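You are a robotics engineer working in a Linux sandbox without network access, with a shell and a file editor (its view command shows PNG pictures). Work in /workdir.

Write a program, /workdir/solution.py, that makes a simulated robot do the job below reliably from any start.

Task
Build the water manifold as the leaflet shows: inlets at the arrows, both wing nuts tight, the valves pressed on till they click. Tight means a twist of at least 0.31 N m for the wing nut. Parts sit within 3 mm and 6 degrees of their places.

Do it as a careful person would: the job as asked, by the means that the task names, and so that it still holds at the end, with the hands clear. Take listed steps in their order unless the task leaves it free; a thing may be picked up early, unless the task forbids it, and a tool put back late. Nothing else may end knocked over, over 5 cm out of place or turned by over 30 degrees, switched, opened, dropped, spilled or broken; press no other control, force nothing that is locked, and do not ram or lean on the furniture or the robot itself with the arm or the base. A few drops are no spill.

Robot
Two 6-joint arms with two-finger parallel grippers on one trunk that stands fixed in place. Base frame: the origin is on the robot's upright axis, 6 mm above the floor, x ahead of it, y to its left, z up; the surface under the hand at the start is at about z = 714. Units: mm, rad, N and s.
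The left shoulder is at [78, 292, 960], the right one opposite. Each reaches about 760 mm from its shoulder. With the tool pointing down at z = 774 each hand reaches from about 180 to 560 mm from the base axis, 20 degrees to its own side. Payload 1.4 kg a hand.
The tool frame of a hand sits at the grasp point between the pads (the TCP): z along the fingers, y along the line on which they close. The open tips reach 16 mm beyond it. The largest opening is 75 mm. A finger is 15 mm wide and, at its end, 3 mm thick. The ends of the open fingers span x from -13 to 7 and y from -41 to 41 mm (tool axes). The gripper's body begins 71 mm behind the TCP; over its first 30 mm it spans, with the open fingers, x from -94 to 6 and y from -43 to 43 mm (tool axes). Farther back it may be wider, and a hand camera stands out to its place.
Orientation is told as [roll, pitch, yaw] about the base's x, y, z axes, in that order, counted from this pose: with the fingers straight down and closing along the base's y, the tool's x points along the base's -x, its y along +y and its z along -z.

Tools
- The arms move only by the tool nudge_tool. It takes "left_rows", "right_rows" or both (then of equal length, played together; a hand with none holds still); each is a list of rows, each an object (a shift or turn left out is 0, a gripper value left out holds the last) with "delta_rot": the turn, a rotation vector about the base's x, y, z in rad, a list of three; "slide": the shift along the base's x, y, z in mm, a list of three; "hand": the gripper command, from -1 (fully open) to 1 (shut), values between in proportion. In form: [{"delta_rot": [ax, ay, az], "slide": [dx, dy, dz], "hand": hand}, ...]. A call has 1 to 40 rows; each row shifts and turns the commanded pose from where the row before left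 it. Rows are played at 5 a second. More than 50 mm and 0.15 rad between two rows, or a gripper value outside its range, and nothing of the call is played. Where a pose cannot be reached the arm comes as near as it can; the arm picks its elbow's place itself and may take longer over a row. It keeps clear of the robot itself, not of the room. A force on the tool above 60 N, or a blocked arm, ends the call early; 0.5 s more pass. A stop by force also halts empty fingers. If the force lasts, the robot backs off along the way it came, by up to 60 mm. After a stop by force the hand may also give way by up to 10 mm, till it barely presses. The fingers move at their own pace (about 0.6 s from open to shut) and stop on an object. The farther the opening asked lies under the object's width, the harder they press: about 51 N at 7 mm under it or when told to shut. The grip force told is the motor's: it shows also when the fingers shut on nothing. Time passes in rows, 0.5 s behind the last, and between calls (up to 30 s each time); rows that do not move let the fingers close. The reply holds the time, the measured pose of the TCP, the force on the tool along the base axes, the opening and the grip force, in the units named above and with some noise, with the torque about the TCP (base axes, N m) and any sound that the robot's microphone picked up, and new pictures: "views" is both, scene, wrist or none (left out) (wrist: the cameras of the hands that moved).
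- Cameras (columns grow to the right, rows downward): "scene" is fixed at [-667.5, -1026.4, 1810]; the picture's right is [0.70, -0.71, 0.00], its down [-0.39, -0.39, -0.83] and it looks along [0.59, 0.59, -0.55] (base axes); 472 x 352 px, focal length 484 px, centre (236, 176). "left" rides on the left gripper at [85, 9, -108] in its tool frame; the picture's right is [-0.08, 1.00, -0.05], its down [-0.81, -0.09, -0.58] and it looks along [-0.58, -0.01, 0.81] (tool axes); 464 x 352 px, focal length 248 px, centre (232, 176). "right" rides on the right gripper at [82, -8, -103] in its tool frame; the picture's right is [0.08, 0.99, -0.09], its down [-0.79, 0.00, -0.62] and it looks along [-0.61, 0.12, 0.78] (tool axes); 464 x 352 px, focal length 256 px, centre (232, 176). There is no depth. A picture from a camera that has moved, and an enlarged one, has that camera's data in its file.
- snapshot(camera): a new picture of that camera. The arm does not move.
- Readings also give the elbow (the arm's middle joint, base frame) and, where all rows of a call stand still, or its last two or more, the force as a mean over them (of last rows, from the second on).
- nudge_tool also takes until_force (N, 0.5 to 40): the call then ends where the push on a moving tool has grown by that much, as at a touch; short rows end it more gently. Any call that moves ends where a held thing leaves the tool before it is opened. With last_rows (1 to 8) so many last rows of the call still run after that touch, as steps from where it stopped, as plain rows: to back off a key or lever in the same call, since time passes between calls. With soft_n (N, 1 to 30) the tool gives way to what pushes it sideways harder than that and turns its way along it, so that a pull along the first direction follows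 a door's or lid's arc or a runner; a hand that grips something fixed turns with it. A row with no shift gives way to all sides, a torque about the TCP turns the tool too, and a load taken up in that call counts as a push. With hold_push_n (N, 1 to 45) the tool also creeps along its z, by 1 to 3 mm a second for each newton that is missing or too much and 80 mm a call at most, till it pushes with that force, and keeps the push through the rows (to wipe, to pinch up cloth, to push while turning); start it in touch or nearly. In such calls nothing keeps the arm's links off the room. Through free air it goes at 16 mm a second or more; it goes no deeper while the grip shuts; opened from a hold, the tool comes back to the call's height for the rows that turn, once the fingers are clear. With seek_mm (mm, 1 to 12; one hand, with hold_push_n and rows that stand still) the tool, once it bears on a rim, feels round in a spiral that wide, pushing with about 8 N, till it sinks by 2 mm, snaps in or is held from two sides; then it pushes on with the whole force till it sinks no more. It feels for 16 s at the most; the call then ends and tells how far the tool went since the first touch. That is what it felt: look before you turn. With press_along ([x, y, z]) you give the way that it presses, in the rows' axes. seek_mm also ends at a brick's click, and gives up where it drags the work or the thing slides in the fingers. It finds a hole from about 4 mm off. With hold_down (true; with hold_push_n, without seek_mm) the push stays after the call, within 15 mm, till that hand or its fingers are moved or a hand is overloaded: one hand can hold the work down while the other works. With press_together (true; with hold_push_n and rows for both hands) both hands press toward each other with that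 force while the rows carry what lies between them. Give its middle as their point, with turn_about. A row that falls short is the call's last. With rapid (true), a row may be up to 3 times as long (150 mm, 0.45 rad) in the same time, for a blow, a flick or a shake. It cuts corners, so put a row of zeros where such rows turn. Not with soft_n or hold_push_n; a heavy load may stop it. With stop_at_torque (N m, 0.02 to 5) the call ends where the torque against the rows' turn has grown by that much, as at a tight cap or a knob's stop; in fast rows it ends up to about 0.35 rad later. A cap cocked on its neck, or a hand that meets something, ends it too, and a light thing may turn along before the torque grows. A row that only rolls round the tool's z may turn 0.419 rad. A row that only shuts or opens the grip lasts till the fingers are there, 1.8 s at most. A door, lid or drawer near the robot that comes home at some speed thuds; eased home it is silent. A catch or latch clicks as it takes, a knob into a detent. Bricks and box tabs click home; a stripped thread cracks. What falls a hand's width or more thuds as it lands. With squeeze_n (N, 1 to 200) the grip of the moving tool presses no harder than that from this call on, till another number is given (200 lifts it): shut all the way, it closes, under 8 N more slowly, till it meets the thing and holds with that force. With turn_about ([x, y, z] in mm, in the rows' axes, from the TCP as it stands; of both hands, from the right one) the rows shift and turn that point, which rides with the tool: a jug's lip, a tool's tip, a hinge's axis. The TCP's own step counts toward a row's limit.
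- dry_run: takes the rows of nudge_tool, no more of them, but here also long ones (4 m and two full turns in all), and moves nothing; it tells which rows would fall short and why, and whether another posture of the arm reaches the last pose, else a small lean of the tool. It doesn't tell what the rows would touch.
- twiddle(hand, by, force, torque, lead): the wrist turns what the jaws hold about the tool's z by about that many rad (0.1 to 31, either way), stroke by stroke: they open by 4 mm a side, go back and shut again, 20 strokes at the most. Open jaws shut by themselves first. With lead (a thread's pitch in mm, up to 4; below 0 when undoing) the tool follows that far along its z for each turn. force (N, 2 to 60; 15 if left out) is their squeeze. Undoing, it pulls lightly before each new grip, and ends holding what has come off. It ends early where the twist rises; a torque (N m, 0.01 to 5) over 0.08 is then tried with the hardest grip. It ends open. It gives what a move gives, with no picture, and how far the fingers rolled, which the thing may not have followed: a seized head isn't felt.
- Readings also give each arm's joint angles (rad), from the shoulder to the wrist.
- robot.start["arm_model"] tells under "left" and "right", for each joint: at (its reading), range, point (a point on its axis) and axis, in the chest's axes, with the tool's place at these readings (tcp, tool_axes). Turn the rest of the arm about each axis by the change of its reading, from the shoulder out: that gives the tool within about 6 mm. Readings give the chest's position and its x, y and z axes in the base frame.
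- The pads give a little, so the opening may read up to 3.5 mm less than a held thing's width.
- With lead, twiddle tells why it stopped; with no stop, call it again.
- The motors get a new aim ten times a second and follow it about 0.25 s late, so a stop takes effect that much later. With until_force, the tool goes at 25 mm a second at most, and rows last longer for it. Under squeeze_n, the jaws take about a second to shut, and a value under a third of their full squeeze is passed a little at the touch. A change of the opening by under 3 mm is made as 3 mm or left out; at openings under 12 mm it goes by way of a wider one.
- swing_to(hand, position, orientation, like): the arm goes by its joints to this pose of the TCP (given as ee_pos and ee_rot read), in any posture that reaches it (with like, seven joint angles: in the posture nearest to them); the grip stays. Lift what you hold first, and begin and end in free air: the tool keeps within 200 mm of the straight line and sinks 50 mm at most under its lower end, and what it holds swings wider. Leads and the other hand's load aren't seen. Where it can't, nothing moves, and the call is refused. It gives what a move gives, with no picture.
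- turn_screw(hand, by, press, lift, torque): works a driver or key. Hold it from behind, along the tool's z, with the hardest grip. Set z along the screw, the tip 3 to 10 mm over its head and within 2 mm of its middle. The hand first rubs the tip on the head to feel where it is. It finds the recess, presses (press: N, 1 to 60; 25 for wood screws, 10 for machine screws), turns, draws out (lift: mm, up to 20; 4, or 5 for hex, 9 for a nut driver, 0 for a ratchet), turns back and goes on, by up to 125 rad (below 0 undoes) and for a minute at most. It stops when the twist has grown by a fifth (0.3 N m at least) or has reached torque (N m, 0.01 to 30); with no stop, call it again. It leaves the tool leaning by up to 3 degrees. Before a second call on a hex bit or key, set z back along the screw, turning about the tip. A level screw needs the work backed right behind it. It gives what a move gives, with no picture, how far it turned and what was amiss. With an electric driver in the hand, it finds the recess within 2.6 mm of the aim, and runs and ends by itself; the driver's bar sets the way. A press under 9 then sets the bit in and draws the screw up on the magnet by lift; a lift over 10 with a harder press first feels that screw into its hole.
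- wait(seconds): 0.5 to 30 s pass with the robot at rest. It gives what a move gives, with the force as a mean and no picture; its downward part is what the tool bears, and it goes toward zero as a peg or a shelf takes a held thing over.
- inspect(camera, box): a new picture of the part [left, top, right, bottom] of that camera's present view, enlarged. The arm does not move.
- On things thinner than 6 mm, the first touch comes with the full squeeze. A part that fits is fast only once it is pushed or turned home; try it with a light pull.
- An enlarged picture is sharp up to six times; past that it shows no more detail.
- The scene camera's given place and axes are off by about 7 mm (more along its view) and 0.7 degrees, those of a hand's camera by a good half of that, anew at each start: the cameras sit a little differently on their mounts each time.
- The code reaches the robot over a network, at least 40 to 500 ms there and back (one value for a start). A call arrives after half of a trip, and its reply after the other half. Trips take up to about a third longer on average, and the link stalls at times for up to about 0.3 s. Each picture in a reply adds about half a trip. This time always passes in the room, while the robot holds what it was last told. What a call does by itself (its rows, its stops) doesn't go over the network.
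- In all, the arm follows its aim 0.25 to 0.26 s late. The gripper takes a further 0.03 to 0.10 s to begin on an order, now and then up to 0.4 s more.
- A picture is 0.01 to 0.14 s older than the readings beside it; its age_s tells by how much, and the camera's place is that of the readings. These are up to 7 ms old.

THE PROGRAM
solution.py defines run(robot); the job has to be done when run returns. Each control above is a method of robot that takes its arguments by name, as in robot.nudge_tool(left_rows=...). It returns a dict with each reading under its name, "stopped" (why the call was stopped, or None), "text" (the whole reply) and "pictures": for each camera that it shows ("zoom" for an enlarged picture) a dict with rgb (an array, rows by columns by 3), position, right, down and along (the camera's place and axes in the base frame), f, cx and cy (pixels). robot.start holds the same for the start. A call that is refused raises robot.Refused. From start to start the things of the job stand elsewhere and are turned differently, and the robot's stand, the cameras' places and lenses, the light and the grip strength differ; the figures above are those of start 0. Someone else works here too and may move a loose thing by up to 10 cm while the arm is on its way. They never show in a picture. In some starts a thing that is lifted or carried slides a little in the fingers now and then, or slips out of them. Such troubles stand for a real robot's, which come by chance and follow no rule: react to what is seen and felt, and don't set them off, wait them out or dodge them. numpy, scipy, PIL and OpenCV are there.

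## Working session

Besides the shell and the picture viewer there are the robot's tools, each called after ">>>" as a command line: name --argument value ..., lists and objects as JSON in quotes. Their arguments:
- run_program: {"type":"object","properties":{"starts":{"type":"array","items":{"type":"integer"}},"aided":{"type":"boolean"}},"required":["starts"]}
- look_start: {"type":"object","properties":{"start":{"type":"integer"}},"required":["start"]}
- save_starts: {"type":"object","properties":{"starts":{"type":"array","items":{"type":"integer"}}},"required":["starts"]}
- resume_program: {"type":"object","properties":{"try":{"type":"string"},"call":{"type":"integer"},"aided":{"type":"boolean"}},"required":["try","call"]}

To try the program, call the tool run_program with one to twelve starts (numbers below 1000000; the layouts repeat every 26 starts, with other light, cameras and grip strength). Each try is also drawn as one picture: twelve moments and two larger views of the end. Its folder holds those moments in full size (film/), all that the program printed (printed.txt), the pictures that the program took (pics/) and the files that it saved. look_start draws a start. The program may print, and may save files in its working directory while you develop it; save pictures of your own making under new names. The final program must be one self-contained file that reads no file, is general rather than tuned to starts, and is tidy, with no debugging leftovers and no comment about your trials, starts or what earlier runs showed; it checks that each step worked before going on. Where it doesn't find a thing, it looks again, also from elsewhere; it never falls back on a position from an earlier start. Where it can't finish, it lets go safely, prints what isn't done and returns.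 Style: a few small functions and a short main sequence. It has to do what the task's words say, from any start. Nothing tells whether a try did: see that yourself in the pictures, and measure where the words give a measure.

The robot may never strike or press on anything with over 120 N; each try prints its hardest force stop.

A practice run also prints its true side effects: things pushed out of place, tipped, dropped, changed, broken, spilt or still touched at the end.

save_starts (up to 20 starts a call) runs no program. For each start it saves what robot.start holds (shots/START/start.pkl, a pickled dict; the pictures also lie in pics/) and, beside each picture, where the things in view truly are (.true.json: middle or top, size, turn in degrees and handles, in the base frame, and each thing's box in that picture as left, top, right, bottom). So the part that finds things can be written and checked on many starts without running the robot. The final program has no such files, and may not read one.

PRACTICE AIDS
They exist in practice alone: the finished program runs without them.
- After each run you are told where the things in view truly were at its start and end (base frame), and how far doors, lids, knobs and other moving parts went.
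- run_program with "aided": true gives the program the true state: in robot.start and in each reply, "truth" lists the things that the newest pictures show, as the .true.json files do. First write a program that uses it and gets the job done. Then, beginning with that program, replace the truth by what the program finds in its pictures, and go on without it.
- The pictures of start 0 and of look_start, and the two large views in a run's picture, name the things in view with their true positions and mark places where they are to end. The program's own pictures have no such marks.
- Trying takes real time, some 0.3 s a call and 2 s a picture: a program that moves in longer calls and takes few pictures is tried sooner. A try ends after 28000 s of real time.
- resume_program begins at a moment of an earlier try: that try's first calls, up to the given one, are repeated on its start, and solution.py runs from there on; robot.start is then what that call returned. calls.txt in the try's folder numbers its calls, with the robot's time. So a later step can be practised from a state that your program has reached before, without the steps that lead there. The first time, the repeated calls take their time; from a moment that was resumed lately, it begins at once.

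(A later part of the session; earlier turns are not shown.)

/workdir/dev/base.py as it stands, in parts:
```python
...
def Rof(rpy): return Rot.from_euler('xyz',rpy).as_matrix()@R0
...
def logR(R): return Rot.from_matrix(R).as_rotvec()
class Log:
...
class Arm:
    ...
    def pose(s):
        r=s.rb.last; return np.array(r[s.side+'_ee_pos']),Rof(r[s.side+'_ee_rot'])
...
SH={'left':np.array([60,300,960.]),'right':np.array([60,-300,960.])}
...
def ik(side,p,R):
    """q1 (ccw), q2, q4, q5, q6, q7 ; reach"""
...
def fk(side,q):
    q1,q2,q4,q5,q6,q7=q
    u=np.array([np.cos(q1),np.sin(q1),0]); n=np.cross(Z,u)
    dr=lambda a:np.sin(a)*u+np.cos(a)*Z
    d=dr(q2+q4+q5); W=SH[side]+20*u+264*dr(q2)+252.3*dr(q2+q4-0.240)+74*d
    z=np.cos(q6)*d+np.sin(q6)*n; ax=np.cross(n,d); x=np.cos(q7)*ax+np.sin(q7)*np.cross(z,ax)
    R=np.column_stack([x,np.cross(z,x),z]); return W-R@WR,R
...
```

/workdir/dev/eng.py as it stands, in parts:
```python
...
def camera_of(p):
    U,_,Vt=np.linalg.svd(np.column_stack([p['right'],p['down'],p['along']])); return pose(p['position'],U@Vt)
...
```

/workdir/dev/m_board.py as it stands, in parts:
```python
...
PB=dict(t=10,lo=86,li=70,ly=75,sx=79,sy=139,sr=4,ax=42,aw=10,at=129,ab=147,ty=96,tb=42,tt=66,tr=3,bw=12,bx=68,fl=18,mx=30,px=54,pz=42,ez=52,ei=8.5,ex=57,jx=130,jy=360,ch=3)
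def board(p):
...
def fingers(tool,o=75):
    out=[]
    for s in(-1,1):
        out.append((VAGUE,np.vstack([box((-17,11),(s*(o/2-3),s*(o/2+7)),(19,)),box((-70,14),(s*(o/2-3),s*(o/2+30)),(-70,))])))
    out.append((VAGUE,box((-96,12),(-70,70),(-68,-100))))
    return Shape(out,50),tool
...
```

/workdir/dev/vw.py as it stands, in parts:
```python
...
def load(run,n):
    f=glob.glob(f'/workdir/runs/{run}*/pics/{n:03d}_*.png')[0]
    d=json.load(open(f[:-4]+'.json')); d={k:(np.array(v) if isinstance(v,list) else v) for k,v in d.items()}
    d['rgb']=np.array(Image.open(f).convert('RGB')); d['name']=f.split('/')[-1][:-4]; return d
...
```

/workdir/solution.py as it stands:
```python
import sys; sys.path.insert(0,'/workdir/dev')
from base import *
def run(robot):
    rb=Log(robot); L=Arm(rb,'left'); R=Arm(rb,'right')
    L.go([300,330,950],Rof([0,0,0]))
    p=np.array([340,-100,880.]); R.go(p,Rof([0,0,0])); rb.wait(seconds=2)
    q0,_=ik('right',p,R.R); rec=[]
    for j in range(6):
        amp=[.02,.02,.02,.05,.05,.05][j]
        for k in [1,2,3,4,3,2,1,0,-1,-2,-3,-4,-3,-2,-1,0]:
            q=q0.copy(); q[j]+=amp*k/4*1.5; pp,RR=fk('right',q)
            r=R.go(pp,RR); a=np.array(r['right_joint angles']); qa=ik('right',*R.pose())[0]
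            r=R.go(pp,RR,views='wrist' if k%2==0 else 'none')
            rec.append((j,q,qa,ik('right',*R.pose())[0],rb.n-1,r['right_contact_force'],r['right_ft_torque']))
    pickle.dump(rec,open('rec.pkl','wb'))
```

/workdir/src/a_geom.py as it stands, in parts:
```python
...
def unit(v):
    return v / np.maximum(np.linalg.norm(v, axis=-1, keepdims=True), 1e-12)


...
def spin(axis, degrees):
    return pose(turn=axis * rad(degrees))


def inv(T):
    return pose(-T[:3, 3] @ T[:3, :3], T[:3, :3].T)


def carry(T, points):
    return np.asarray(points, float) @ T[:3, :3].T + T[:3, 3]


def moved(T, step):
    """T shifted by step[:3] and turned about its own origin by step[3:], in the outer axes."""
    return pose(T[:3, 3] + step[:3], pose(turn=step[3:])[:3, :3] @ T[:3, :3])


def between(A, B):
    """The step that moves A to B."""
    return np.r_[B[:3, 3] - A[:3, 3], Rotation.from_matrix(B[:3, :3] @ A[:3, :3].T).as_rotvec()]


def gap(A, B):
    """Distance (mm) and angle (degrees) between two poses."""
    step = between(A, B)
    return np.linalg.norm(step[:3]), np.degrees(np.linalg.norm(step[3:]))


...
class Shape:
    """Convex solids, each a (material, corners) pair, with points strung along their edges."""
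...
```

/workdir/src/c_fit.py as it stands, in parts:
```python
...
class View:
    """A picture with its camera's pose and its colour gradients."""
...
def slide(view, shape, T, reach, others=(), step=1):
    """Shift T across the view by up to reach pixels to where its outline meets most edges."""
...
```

```bash
cd /workdir/dev; python3 -c "import matplotlib; print(matplotlib.__version__)"; cat > an7.py <<'E'
from m_board import *
import base
PB.update(t=12.3,lo=86,li=70.5,ly=75,sx=78,sy=138,ax=42,at=128,ab=147,ty=95.4,tb=44,tt=66,bw=12,bx=68,fl=22.8,mx=30.4,px=54.2,pz=44,ez=53,ei=9,ex=57,jx=127.6)
sh=Shape(board(PB),4)
rec=pickle.load(open('../runs/007_start0/rec.pkl','rb'))
B0=pose((409,-32,729),Z*rad(2)); T=B0; first=True
for j,q,qa,qb,n,F,M in rec:
    o=pickle.load(open('../runs/007_start0/log/%04d.pkl'%n,'rb'))[2]
    s='j%d cmd %6.1f  a-cmd %6.1f b-cmd %s'%(j,(q-rec[15][1])[j]*1e3,(qa-q)[j]*1e3,((qb-q)*1e3).round())
    if o['pictures']:
        p=o['pictures']['right']; v=View(p,camera_of(p)); tool=pose(o['right_ee_pos'],base.Rof(o['right_ee_rot'])); oth=[fingers(tool)]
        if first: T,_=slide(v,sh,T,30,oth); first=False
        T,qq,_=fit([v],sh,T,oth,(30,.1)); true=B0@inv(T)@tool
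        qt=base.ik('right',true[:3,3],true[:3,:3])[0]
        s+='  true-read %s  %s'%(((qt-qb)*1e3).round(),(between(tool,true)*[1,1,1,57,57,57]).round(1))
    print(s)
E
python3 an7.py
```

```text
j0 cmd    7.5  a-cmd   -4.3 b-cmd [ -4. -23.  23.   3.   2.  -9.]
j0 cmd   15.0  a-cmd   -7.6 b-cmd [ -8. -21.  20.   5.   3.  -8.]  true-read [-21.  -5.  29. -41.  15.  -6.]  [ 3.8 -3.3 -5.4  1.3 -0.4 -0.9]
j0 cmd   22.5  a-cmd   -4.6 b-cmd [ -4. -22.  21.   5.   3.  -9.]
j0 cmd   30.0  a-cmd   -4.8 b-cmd [ -5. -22.  21.   5.   3.  -8.]  true-read [-21.  -4.  26. -38.  15.  -5.]  [ 3.9 -3.  -5.2  1.2 -0.3 -0.9]
j0 cmd   22.5  a-cmd    1.6 b-cmd [  0. -20.  14.   5.   3.  -7.]
j0 cmd   15.0  a-cmd    4.2 b-cmd [  4. -20.  13.   4.   3.  -7.]  true-read [-15.  -5.  28. -39.  16.  -5.]  [ 2.6 -1.5 -5.   1.3 -0.3 -0.6]
j0 cmd    7.5  a-cmd    6.1 b-cmd [  5. -20.  15.   4.   3.  -8.]
j0 cmd    0.0  a-cmd    3.6 b-cmd [  4. -20.  14.   4.   3.  -8.]  true-read [-14.  -4.  27. -39.  16.  -4.]  [ 2.7 -1.3 -5.1  1.3 -0.4 -0.6]
j0 cmd   -7.5  a-cmd    5.4 b-cmd [  5. -20.  14.   4.   3.  -7.]
j0 cmd  -15.0  a-cmd    6.7 b-cmd [  7. -20.  14.   4.   3.  -8.]  true-read [-15.  -4.  27. -40.  16.  -7.]  [ 2.8 -1.6 -5.3  1.3 -0.4 -0.5]
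j0 cmd  -22.5  a-cmd    4.4 b-cmd [  4. -20.  14.   4.   3.  -8.]
j0 cmd  -30.0  a-cmd    6.1 b-cmd [  6. -20.  14.   4.   3.  -8.]  true-read [-15.  -5.  28. -41.  17.  -7.]  [ 2.8 -1.3 -5.2  1.4 -0.4 -0.5]
j0 cmd  -22.5  a-cmd   -0.7 b-cmd [ -0. -20.  14.   5.   3.  -7.]
j0 cmd  -15.0  a-cmd   -3.4 b-cmd [ -3. -21.  15.   4.   3.  -8.]  true-read [-21.  -5.  28. -41.  16.  -7.]  [ 3.9 -3.1 -5.2  1.3 -0.4 -0.8]
j0 cmd   -7.5  a-cmd   -6.8 b-cmd [ -6. -20.  14.   4.   3.  -7.]
j0 cmd    0.0  a-cmd   -6.5 b-cmd [ -6. -20.  14.   5.   3.  -8.]  true-read [-21.  -5.  30. -44.  16.  -6.]  [ 4.  -3.2 -5.6  1.3 -0.5 -0.8]
j1 cmd    7.5  a-cmd  -23.1 b-cmd [ -6. -23.  14.   5.   2.  -8.]
j1 cmd   15.0  a-cmd  -25.5 b-cmd [ -6. -26.  14.   5.   2.  -8.]  true-read [-21.  -4.  26. -41.  16.  -6.]  [ 4.1 -2.9 -5.3  1.3 -0.4 -0.9]
j1 cmd   22.5  a-cmd  -26.2 b-cmd [ -6. -24.  14.   5.   2.  -8.]
j1 cmd   30.0  a-cmd  -25.2 b-cmd [ -5. -25.  13.   6.   2.  -6.]  true-read [-22.  -4.  27. -42.  16.  -7.]  [ 4.2 -3.3 -5.5  1.3 -0.4 -0.9]
j1 cmd   22.5  a-cmd  -18.2 b-cmd [ -5. -18.  13.   6.   2.  -6.]
j1 cmd   15.0  a-cmd  -10.2 b-cmd [ -5. -12.  14.   4.   0.  -6.]  true-read [-22.  -3.  27. -42.  17.  -7.]  [ 4.2 -3.2 -5.7  1.3 -0.4 -0.9]
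j1 cmd    7.5  a-cmd   -4.1 b-cmd [-4. -5. 15.  4.  2. -7.]
j1 cmd    0.0  a-cmd    4.4 b-cmd [-4.  4. 12.  8.  2. -7.]  true-read [-22.  -4.  29. -44.  17.  -8.]  [ 4.2 -3.2 -6.   1.4 -0.4 -0.8]
j1 cmd   -7.5  a-cmd    9.6 b-cmd [-4.  9. 15.  4.  2. -7.]
j1 cmd  -15.0  a-cmd   17.1 b-cmd [-5. 17. 14.  5.  2. -8.]  true-read [-21.  -3.  28. -42.  17.  -7.]  [ 3.9 -3.1 -5.8  1.3 -0.4 -0.8]
j1 cmd  -22.5  a-cmd   23.5 b-cmd [-3. 23. 15.  4.  1. -7.]
j1 cmd  -30.0  a-cmd   30.4 b-cmd [-2. 24. 14.  4.  0. -5.]  true-read [-20.  -1.  25. -39.  17.  -6.]  [ 3.7 -2.8 -5.8  1.3 -0.2 -0.8]
j1 cmd  -22.5  a-cmd   17.8 b-cmd [-3. 18. 13.  5.  1. -6.]
j1 cmd  -15.0  a-cmd   10.4 b-cmd [-3. 10. 13.  5.  1. -6.]  true-read [-21.  -2.  25. -40.  16.  -6.]  [ 4.  -2.9 -5.6  1.3 -0.3 -0.8]
j1 cmd   -7.5  a-cmd    3.0 b-cmd [-3.  3. 14.  4.  1. -6.]
j1 cmd    0.0  a-cmd   -4.7 b-cmd [-3. -5. 14.  4.  1. -6.]  true-read [-21.  -2.  25. -39.  16.  -6.]  [ 4.  -2.8 -5.5  1.3 -0.3 -0.8]
j2 cmd    7.5  a-cmd    6.6 b-cmd [-3. -5.  7.  4.  1. -6.]
j2 cmd   15.0  a-cmd   -1.2 b-cmd [-3. -4. -1.  5.  3. -8.]  true-read [-20.  -3.  26. -40.  16.  -6.]  [ 4.1 -2.7 -5.5  1.3 -0.4 -0.8]
j2 cmd   22.5  a-cmd   -8.3 b-cmd [-3. -4. -8.  4.  3. -7.]
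j2 cmd   30.0  a-cmd  -14.0 b-cmd [ -2.  -5. -14.   5.   1.  -6.]  true-read [-22.  -3.  26. -43.  17.  -8.]  [ 4.5 -2.8 -5.7  1.4 -0.4 -0.8]
j2 cmd   22.5  a-cmd   -5.8 b-cmd [-3. -6. -6.  3.  3. -7.]
j2 cmd   15.0  a-cmd    1.0 b-cmd [-3. -5.  1.  4.  3. -7.]  true-read [-21.  -3.  28. -43.  17.  -9.]  [ 4.2 -3.  -5.8  1.4 -0.4 -0.7]
j2 cmd    7.5  a-cmd    7.8 b-cmd [-3. -5.  8.  4.  3. -7.]
j2 cmd    0.0  a-cmd   14.2 b-cmd [-3. -5. 16.  2.  2. -7.]  true-read [-21.  -3.  28. -43.  17.  -8.]  [ 3.9 -2.9 -5.9  1.4 -0.4 -0.7]
j2 cmd   -7.5  a-cmd   19.2 b-cmd [-3. -4. 19.  5.  2. -7.]
j2 cmd  -15.0  a-cmd   17.3 b-cmd [-3. -3. 16.  6.  2. -7.]  true-read [-20.  -4.  27. -40.  16.  -6.]  [ 3.8 -3.  -5.3  1.3 -0.4 -0.8]
j2 cmd  -22.5  a-cmd   15.8 b-cmd [-3. -5. 16.  5.  2. -6.]
j2 cmd  -30.0  a-cmd   19.1 b-cmd [-2. -5. 19.  4.  1. -5.]  true-read [-16.  -2.  19. -28.  13.   3.]  [ 3.  -2.1 -4.   1.  -0.2 -1.1]
j2 cmd  -22.5  a-cmd   12.3 b-cmd [-2. -5. 12.  4.  1. -5.]
j2 cmd  -15.0  a-cmd    4.5 b-cmd [-2. -5.  5.  4.  1. -5.]  true-read [-17.  -2.  18. -28.  14.   4.]  [ 3.1 -2.1 -3.8  1.  -0.1 -1.1]
j2 cmd   -7.5  a-cmd   -4.3 b-cmd [-3. -4. -4.  6.  2. -6.]
j2 cmd    0.0  a-cmd  -11.1 b-cmd [ -2.  -4. -11.   5.   2.  -5.]  true-read [-17.  -2.  18. -29.  13.   4.]  [ 3.3 -2.1 -3.8  1.  -0.2 -1.2]
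j3 cmd   18.8  a-cmd  -11.7 b-cmd [ -2.  -4. -10. -12.   2.  -5.]
j3 cmd   37.5  a-cmd  -15.6 b-cmd [ -3.  -4. -10. -12.   3.  -7.]  true-read [-20.  -4.  26. -43.  16.  -5.]  [ 4.7 -2.3 -5.3  1.4 -0.5 -0.8]
j3 cmd   56.2  a-cmd  -19.0 b-cmd [ -3.  -4.  -9. -16.   3.  -7.]
j3 cmd   75.0  a-cmd  -24.5 b-cmd [ -2.  -5.  -6. -21.   2.  -7.]  true-read [-22.  -4.  27. -46.  16.  -8.]  [ 5.1 -2.5 -5.8  1.5 -0.6 -0.8]
j3 cmd   56.2  a-cmd   -1.9 b-cmd [-2. -4. -7. -2.  2. -7.]
j3 cmd   37.5  a-cmd   13.1 b-cmd [-3. -5. -7. 13.  3. -8.]  true-read [-21.  -4.  28. -43.  16.  -8.]  [ 4.3 -3.  -5.8  1.4 -0.5 -0.8]
j3 cmd   18.8  a-cmd   21.8 b-cmd [-3. -3. -8. 22.  2. -6.]
j3 cmd    0.0  a-cmd   18.9 b-cmd [-3. -5. -5. 17.  2. -7.]  true-read [-21.  -4.  27. -40.  17.  -7.]  [ 3.9 -3.2 -5.5  1.3 -0.3 -0.8]
j3 cmd  -18.8  a-cmd   17.6 b-cmd [-2. -5. -5.  9.  2. -6.]
j3 cmd  -37.5  a-cmd   17.0 b-cmd [-3. -5. -6. 14.  2. -5.]  true-read [-16.  -1.  15. -25.  13.   5.]  [ 3.2 -2.  -3.5  0.9 -0.1 -1.1]
j3 cmd  -56.3  a-cmd   19.5 b-cmd [-3. -4. -6. 19.  2. -7.]
j3 cmd  -75.0  a-cmd   16.9 b-cmd [-3. -5. -5. 15.  2. -6.]  true-read [-16.  -1.  16. -25.  13.   5.]  [ 3.  -1.9 -3.4  1.  -0.1 -1.1]
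j3 cmd  -56.3  a-cmd   -4.4 b-cmd [-3. -4. -1. -3.  2. -5.]
j3 cmd  -37.5  a-cmd  -15.7 b-cmd [ -3.  -4.  -1. -16.   1.  -6.]  true-read [-16.  -1.  17. -29.  14.   5.]  [ 3.5 -1.7 -3.7  1.1 -0.2 -1.1]
j3 cmd  -18.8  a-cmd  -17.8 b-cmd [ -3.  -4.  -0. -18.   4.  -7.]
j3 cmd    0.0  a-cmd  -21.7 b-cmd [ -3.  -3.  -2. -11.   2.  -7.]  true-read [-17.  -2.  19. -32.  13.   5.]  [ 3.9 -1.9 -4.1  1.1 -0.3 -1.2]
j4 cmd   18.8  a-cmd  -13.0 b-cmd [ -4.  -5.   0. -13. -13.  -7.]
j4 cmd   37.5  a-cmd  -17.4 b-cmd [ -3.  -5.   0. -12. -15.  -5.]  true-read [-17.  -1.  19. -32.  11.   4.]  [ 3.9 -2.1 -4.3  1.  -0.4 -1.2]
j4 cmd   56.3  a-cmd  -16.7 b-cmd [ -3.  -5.   1. -12. -15.  -6.]
j4 cmd   75.0  a-cmd  -18.3 b-cmd [ -3.  -4.  -1.  -9. -16.  -6.]  true-read [-19.  -2.  22. -37.  14.  -4.]  [ 4.5 -2.6 -4.7  1.2 -0.4 -0.9]
j4 cmd   56.3  a-cmd    2.1 b-cmd [ -3.  -5.   0. -11.   2.  -6.]
j4 cmd   37.5  a-cmd   13.4 b-cmd [ -4.  -5.   0. -11.  11.  -7.]  true-read [-20.  -2.  23. -37.  18.  -4.]  [ 3.9 -2.4 -4.7  1.3 -0.3 -0.9]
j4 cmd   18.8  a-cmd   12.7 b-cmd [ -3.  -5.   0. -11.  10.  -6.]
j4 cmd    0.0  a-cmd   13.6 b-cmd [ -2.  -4.  -0. -10.  11.  -6.]  true-read [-16.  -2.  18. -30.  15.   5.]  [ 3.3 -1.6 -3.8  1.1 -0.2 -1.2]
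j4 cmd  -18.8  a-cmd   15.2 b-cmd [ -3.  -5.   0. -11.  12.  -5.]
j4 cmd  -37.5  a-cmd   14.8 b-cmd [ -2.  -5.   0. -10.  12.  -6.]  true-read [-17.  -2.  19. -32.  16.   3.]  [ 3.6 -1.7 -3.9  1.2 -0.3 -1.1]
j4 cmd  -56.3  a-cmd   16.9 b-cmd [ -3.  -4.  -0. -11.  14.  -7.]
j4 cmd  -75.0  a-cmd   16.2 b-cmd [ -3.  -5.   0. -10.  15.  -5.]  true-read [-17.  -2.  19. -33.  16.   3.]  [ 3.4 -1.6 -4.4  1.2 -0.3 -1.2]
j4 cmd  -56.3  a-cmd   -0.8 b-cmd [ -3.  -6.   2. -13.  -1.  -6.]
j4 cmd  -37.5  a-cmd  -16.8 b-cmd [ -3.  -6.   3. -13. -17.  -6.]  true-read [-17.  -3.  21. -33.  12.   3.]  [ 3.7 -2.4 -4.3  1.  -0.4 -1.1]
j4 cmd  -18.8  a-cmd  -19.6 b-cmd [ -3.  -4.   0.  -9. -16.  -7.]
j4 cmd    0.0  a-cmd  -18.6 b-cmd [ -3.  -4.  -0.  -9. -14.  -6.]  true-read [-17.  -2.  20. -32.  11.   4.]  [ 3.7 -2.2 -4.1  1.  -0.4 -1.2]
j5 cmd   18.8  a-cmd  -18.4 b-cmd [ -3.  -3.  -1.  -9. -11. -13.]
j5 cmd   37.5  a-cmd  -15.4 b-cmd [ -2.  -5.   2. -11. -11. -14.]  true-read [-17.  -1.  15. -27.  11.   4.]  [ 3.8 -2.2 -3.5  0.9 -0.3 -1.2]
j5 cmd   56.3  a-cmd  -18.9 b-cmd [ -3.  -4.   1. -11. -10. -15.]
j5 cmd   75.0  a-cmd  -18.9 b-cmd [ -3.  -5.   1. -11. -10. -12.]  true-read [-18.  -1.  19. -30.  13.   1.]  [ 3.9 -2.6 -4.   1.  -0.3 -1.1]
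j5 cmd   56.3  a-cmd    6.3 b-cmd [ -2.  -4.  -0. -10. -10.   6.]
j5 cmd   37.5  a-cmd   17.2 b-cmd [ -2.  -5.   0. -11. -10.  16.]  true-read [-18.  -2.  19. -30.  13.   3.]  [ 3.8 -2.6 -4.   1.  -0.3 -1.2]
j5 cmd   18.8  a-cmd   20.3 b-cmd [ -3.  -6.   2. -11. -10.  19.]
j5 cmd    0.0  a-cmd   23.2 b-cmd [ -3.  -3.  -1. -10.  -9.  21.]  true-read [-17.  -0.  17. -29.  12.   6.]  [ 3.7 -2.  -4.   0.9 -0.2 -1.3]
j5 cmd  -18.8  a-cmd   24.6 b-cmd [ -3.  -5.   1. -11.  -9.  17.]
j5 cmd  -37.5  a-cmd   23.4 b-cmd [ -2.  -5.   1. -10. -10.  21.]  true-read [-17.  -1.  18. -30.  12.   6.]  [ 3.8 -2.  -4.   1.  -0.3 -1.3]
j5 cmd  -56.3  a-cmd   22.6 b-cmd [ -3.  -5.   0.  -9. -10.  18.]
j5 cmd  -75.0  a-cmd   21.4 b-cmd [ -3.  -4.   0. -10. -10.  20.]  true-read [-16.  -1.  17. -30.  11.   7.]  [ 3.8 -1.6 -4.1  1.  -0.3 -1.3]
j5 cmd  -56.3  a-cmd    2.2 b-cmd [ -3.  -4.   0. -10. -10.   2.]
j5 cmd  -37.5  a-cmd  -16.3 b-cmd [ -3.  -4.   0. -10. -10. -16.]  true-read [-16.  -1.  17. -30.  11.   5.]  [ 3.7 -1.6 -4.   1.  -0.3 -1.1]
j5 cmd  -18.8  a-cmd  -15.4 b-cmd [ -2.  -4.   1. -10. -10. -12.]
j5 cmd    0.0  a-cmd  -14.3 b-cmd [ -2.  -5.   1. -11. -10. -12.]  true-read [-17.  -1.  19. -31.  12.   3.]  [ 3.8 -2.1 -4.2  1.  -0.3 -1.1]Traceback (most recent call last):
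  File "<string>", line 1, in <module>
    import matplotlib; print(matplotlib.__version__)
    ^^^^^^^^^^^^^^^^^
ModuleNotFoundError: No module named 'matplotlib'
```

```bash
cd /workdir/dev; cat > an8.py <<'E'
from base import *
import glob
from scipy.optimize import least_squares
D=[]
for f in glob.glob('../runs/00[567]*/log/*.pkl'):
    o=pickle.load(open(f,'rb'))[2]
    if 'left_ee_pos' in o:
        for s in('left','right'):
            a=o[s+'_joint angles']; sg=-1 if s=='left' else 1
            D.append((s,(sg*a[0],a[1],a[3],a[4],-sg*(a[5]-np.pi/2)*(1),sg*a[6]),np.array(o[s+'_ee_pos']),Rof(o[s+'_ee_rot'])))
D=list({(d[0],tuple(np.round(d[1],2))):d for d in D}.values()); print(len(D))
def f(x,s,q):
    q1,q2,q4,q5,q6,q7=q
    u=np.array([np.cos(q1),np.sin(q1),0]); n=np.cross(Z,u)
    dr=lambda a:np.sin(a)*u+np.cos(a)*Z
    d=dr(q2+q4+q5); W=SH[s]+x[0]*u+x[1]*dr(q2)+x[2]*dr(q2+q4-x[3])+x[4]*d+x[7]*Z
    z=np.cos(q6)*d+np.sin(q6)*n; ax=np.cross(n,d); xx=np.cos(q7)*ax+np.sin(q7)*np.cross(z,ax)
    R=np.column_stack([xx,np.cross(z,xx),z]); return W-R@[x[5],0,x[6]],R
r=least_squares(lambda x:np.concatenate([f(x,s,q)[0]-p for s,q,p,R in D]),[20,264,252.3,.24,74,-44,-166.3,0]); print(r.x.round(3).tolist(),r.fun.std())
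print(max(np.abs(f(r.x,s,q)[1]-R).max() for s,q,p,R in D))
rec=pickle.load(open('../runs/007_start0/rec.pkl','rb'))
A=[];B=[]
for j,q,qa,qb,n,F,M in rec:
    p,R=fk('right',qb); J=[]
    for k in range(6):
        p2,R2=fk('right',qb+1e-4*np.eye(6)[k]); J.append(np.r_[(p2-p)/1e3,logR(R2@R.T)]/1e-4)
    A.append(np.array(J)@np.r_[F,M]);B.append(qb-q)
A=np.array(A);B=np.array(B)
for k in range(6):
    c=np.polyfit(B[:,k],A[:,k],1); print(k,c,(A[:,k]-np.polyval(c,B[:,k])).std()/c[0]*1e3,'mrad')
E
python3 an8.py
```

```text
103
[20.223, 263.923, 252.096, 0.241, 74.502, -44.081, -165.882, 0.056] 0.22732515565725156
0.002797341120983737
0 [39.34  0.04] 4.948325676669988 mrad
1 [-5.55 -0.03] -60.09741539422786 mrad
2 [60.83 -0.2 ] 6.7095017181836365 mrad
3 [23.8   0.12] 16.783572361309382 mrad
4 [ 3.68 -0.04] 25.925799161780542 mrad
5 [ 5.16 -0.01] 9.348696438870418 mrad
```

```bash
cd /workdir/src; cat > d_arm.py <<'E'


# ---------------------------------------------------------------- the arms

DOWN = np.diag([-1.0, 1, -1])
SIDES = {"left": 1, "right": -1}
WRIST = np.array([-44.0, 0, -166])
UPPER_ARM, FOREARM, CRANK, WRIST_LINK = 264.0, 252.2, 0.2405, 74.5
LOWEST = np.array([-2.0, -1.2, 0.50, -1.46, -1.40, -1.98])
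HIGHEST = np.array([2.0, 1.9, 2.90, 1.48, 1.40, 1.98])
STICTION = np.array([0.005, 0.022, 0.016, 0.016, 0.014, 0.016])


def joints_at(side, T):
    """The six joint angles that put the TCP at T (one pose or a stack of them)."""
    x, z = T[..., :3, 0], T[..., :3, 2]
    wrist = T[..., :3, 3] + T[..., :3, :3] @ WRIST - [60, 300 * SIDES[side], 960]
    ahead = unit(wrist * [1, 1, 0])
    across = np.cross(Z, ahead)
    link = np.arctan2(np.vecdot(z, ahead), z[..., 2]) % (2 * np.pi)
    out, up = np.vecdot(wrist, ahead) - 20 - WRIST_LINK * np.sin(link), wrist[..., 2] - WRIST_LINK * np.cos(link)
    bend = np.arccos(np.clip((out ** 2 + up ** 2 - UPPER_ARM ** 2 - FOREARM ** 2) / (2 * UPPER_ARM * FOREARM), -1, 1))
    shoulder = np.arctan2(out, up) - np.arctan2(FOREARM * np.sin(bend), UPPER_ARM + FOREARM * np.cos(bend))
    pivot = unit(np.cross(across, z))
    return np.stack([np.arctan2(ahead[..., 1], ahead[..., 0]), shoulder, bend + CRANK, link - shoulder - bend - CRANK,
                     np.arcsin(np.clip(np.vecdot(z, across), -1, 1)),
                     np.arctan2(np.vecdot(x, np.cross(z, pivot)), np.vecdot(x, pivot))], -1)


def tool_at(side, q):
    """The pose of the TCP at the joint angles q."""
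    ahead, across = np.array([[np.cos(q[0]), np.sin(q[0]), 0], [-np.sin(q[0]), np.cos(q[0]), 0]])
    upper, fore, link = (np.sin(a) * ahead + np.cos(a) * Z for a in (q[1], q[1] + q[2] - CRANK, q[1:4].sum()))
    wrist = [60, 300 * SIDES[side], 960] + 20 * ahead + UPPER_ARM * upper + FOREARM * fore + WRIST_LINK * link
    z, pivot = np.cos(q[4]) * link + np.sin(q[4]) * across, np.cross(across, link)
    x = np.cos(q[5]) * pivot + np.sin(q[5]) * np.cross(z, pivot)
    axes = np.c_[x, np.cross(z, x), z]
    return pose(wrist - axes @ WRIST, axes)


def leeway(q):
    """How far (rad) the joints stay inside their working range."""
    return np.minimum(q - LOWEST, HIGHEST - q).min(-1)


class Arm:
    """One arm, driven in the poses that its motors read, with the joints' friction allowed for."""

    def __init__(self, robot, side):
        self.robot, self.side = robot, side
        self.read(robot.start)
        self.aim, self.lead = self.tool, np.array([-STICTION, STICTION])

    def read(self, reply):
        self.reply = reply
        turn = Rotation.from_euler("xyz", reply[self.side + "_ee_rot"]).as_matrix()
        self.tool = pose(reply[self.side + "_ee_pos"], turn @ DOWN)
        self.q = joints_at(self.side, self.tool)
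        self.opening = reply[self.side + "_opening"]
        self.force = np.array(reply[self.side + "_contact_force"])

    def play(self, aims, hand=None, **options):
        """Send the commanded pose through aims. Tells whether all rows were played."""
        rows = []
        for aim in aims:
            step = between(self.aim, aim)
            count = int(max(np.linalg.norm(step[:3]) / 48, np.linalg.norm(step[3:]) / 0.145)) + 1
            rows += [{"slide": (step[:3] / count).tolist(), "delta_rot": (step[3:] / count).tolist()}] * count
            self.aim = aim
        if hand is not None:
            rows[0] = dict(rows[0], hand=hand)
        for first in range(0, len(rows), 40):
            self.read(self.robot.nudge_tool(**{self.side + "_rows": rows[first:first + 40]}, **options))
            if self.reply["stopped"] or "out of reach" in self.reply["text"]:
                self.aim = self.tool
                return False
        return True

    def drive(self, path, rest=1, learn=True, **options):
        """Follow a path of joint angles, each joint commanded ahead by what it needs to get moving."""
        before, aims, way = self.q, [], np.zeros(6)
        for last, q in zip([self.q, *path], path):
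            way = np.where(np.abs(q - last) > 0.0007, np.sign(q - last), way)
            command = q + np.where(way == 0, self.lead.mean(0), self.lead[(way > 0) * 1, range(6)])
            aims.append(tool_at(self.side, command))
        done = self.play(aims + aims[-1:] * rest, **options)
        if done and learn:
            for j in np.flatnonzero(way):
                own, lag = int(way[j] > 0), command[j] - self.q[j]
                self.lead[own, j] += (0.7 if abs(self.q[j] - before[j]) > 0.001 else 1.0) * (lag - self.lead[own, j])
                width = np.clip(self.lead[1, j] - self.lead[0, j], STICTION[j], 3 * STICTION[j])
                self.lead[1 - own, j] = self.lead[own, j] - way[j] * width
        return done

    def line(self, goal, pace=30, **options):
        """Go straight to a pose, pace mm a row."""
        step = between(self.tool, goal)
        count = int(max(np.linalg.norm(step[:3]) / pace, np.linalg.norm(step[3:]) / (0.004 * pace))) + 1
        path = np.array([moved(self.tool, step * (i + 1) / count) for i in range(count)])
        return self.drive(joints_at(self.side, path), **options)

    def swing(self, goal):
        """Go to a pose along a straight line of joint angles."""
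        step = joints_at(self.side, goal) - self.q
        count = int(np.abs(step / [0.07, 0.07, 0.09, 0.12, 0.12, 0.12]).max()) + 1
        return self.drive([self.q + step * (i + 1) / count for i in range(count)])

    def settle(self, goal, within=0.6, tries=6):
        """Correct the rest error until the TCP reads within so many mm (and degrees) of the goal."""
        for _ in range(tries):
            if max(gap(self.tool, goal)) < within:
                return True
            self.drive([joints_at(self.side, goal)])
        return max(gap(self.tool, goal)) < within

    def set_jaws(self, opening, **options):
        self.play([self.aim], hand=float(np.clip(1 - opening / 37.5, -1, 1)), **options)
E
cd ..; cat > mk.sh <<'E'
#!/bin/bash
# usage: mk.sh parts...  -> solution.py
cd /workdir/src; cat "$@" > /workdir/solution.py
E
chmod +x mk.sh; cat > src/x_cal.py <<'E'

import sys; sys.path.insert(0,'/workdir/dev')
from base import Log
import pickle
np.set_printoptions(precision=2,suppress=True,linewidth=170)
def run(robot):
    rb=Log(robot); arms={s:Arm(rb,s) for s in SIDES}
    T={t['name']:t for t in robot.start['truth']}
    c=np.mean([T[k]['centre'] for k in('red manifold bar','blue manifold bar')],0)-[0,0,23]
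    rng=np.random.default_rng(int(c.sum())); rec=[]
    home=lambda s:pose((250,380*SIDES[s],1000),DOWN)
    for s,A in arms.items(): A.swing(home(s))
    for s,A in arms.items():
        cam=inv(A.tool)@np.eye(4); n=0
        while n<14:
            G=pose(c+rng.uniform((-220,-250,130),(0,250,260)),spin(Z,rng.uniform(-130,130))[:3,:3]@spin(Y,rng.uniform(-35,40))[:3,:3]@spin(X,rng.uniform(-20,20))[:3,:3]@DOWN)
            q=joints_at(s,G)
            eye=carry(G,(83,0,-105)); look=G[:3,:3]@unit(np.array([-.35,0,.93]))
            if leeway(q)<0.02 or unit(c-eye)@look<0.93 or G[0,3]<230: continue
            path=[tool_at(s,A.q+(q-A.q)*t) for t in np.linspace(0,1,15)]
            pts=np.vstack([carry(P,[(0,0,16),(-94,40,-71),(-94,-40,-71),(110,0,-100)]) for P in path])
            if pts[:,2].min()<c[2]+100 or pts[:,0].max()>c[0]+130: continue
            n+=1; A.swing(G); e=[between(A.tool,G)]
            for k in range(5):
                A.drive([q]); e.append(between(A.tool,G))
            print(s,'pos',np.linalg.norm(np.array(e)[:,:3],axis=1),'ang',57*np.linalg.norm(np.array(e)[:,3:],axis=1),'lead',(A.lead*1e3).round().tolist())
            A.play([A.aim],views='wrist'); rec.append((s,rb.n-1))
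        A.swing(home(s))
    pickle.dump((c,rec),open('rec.pkl','wb'))
E
./mk.sh a_geom.py d_arm.py x_cal.py
```

```text
(no output)
```

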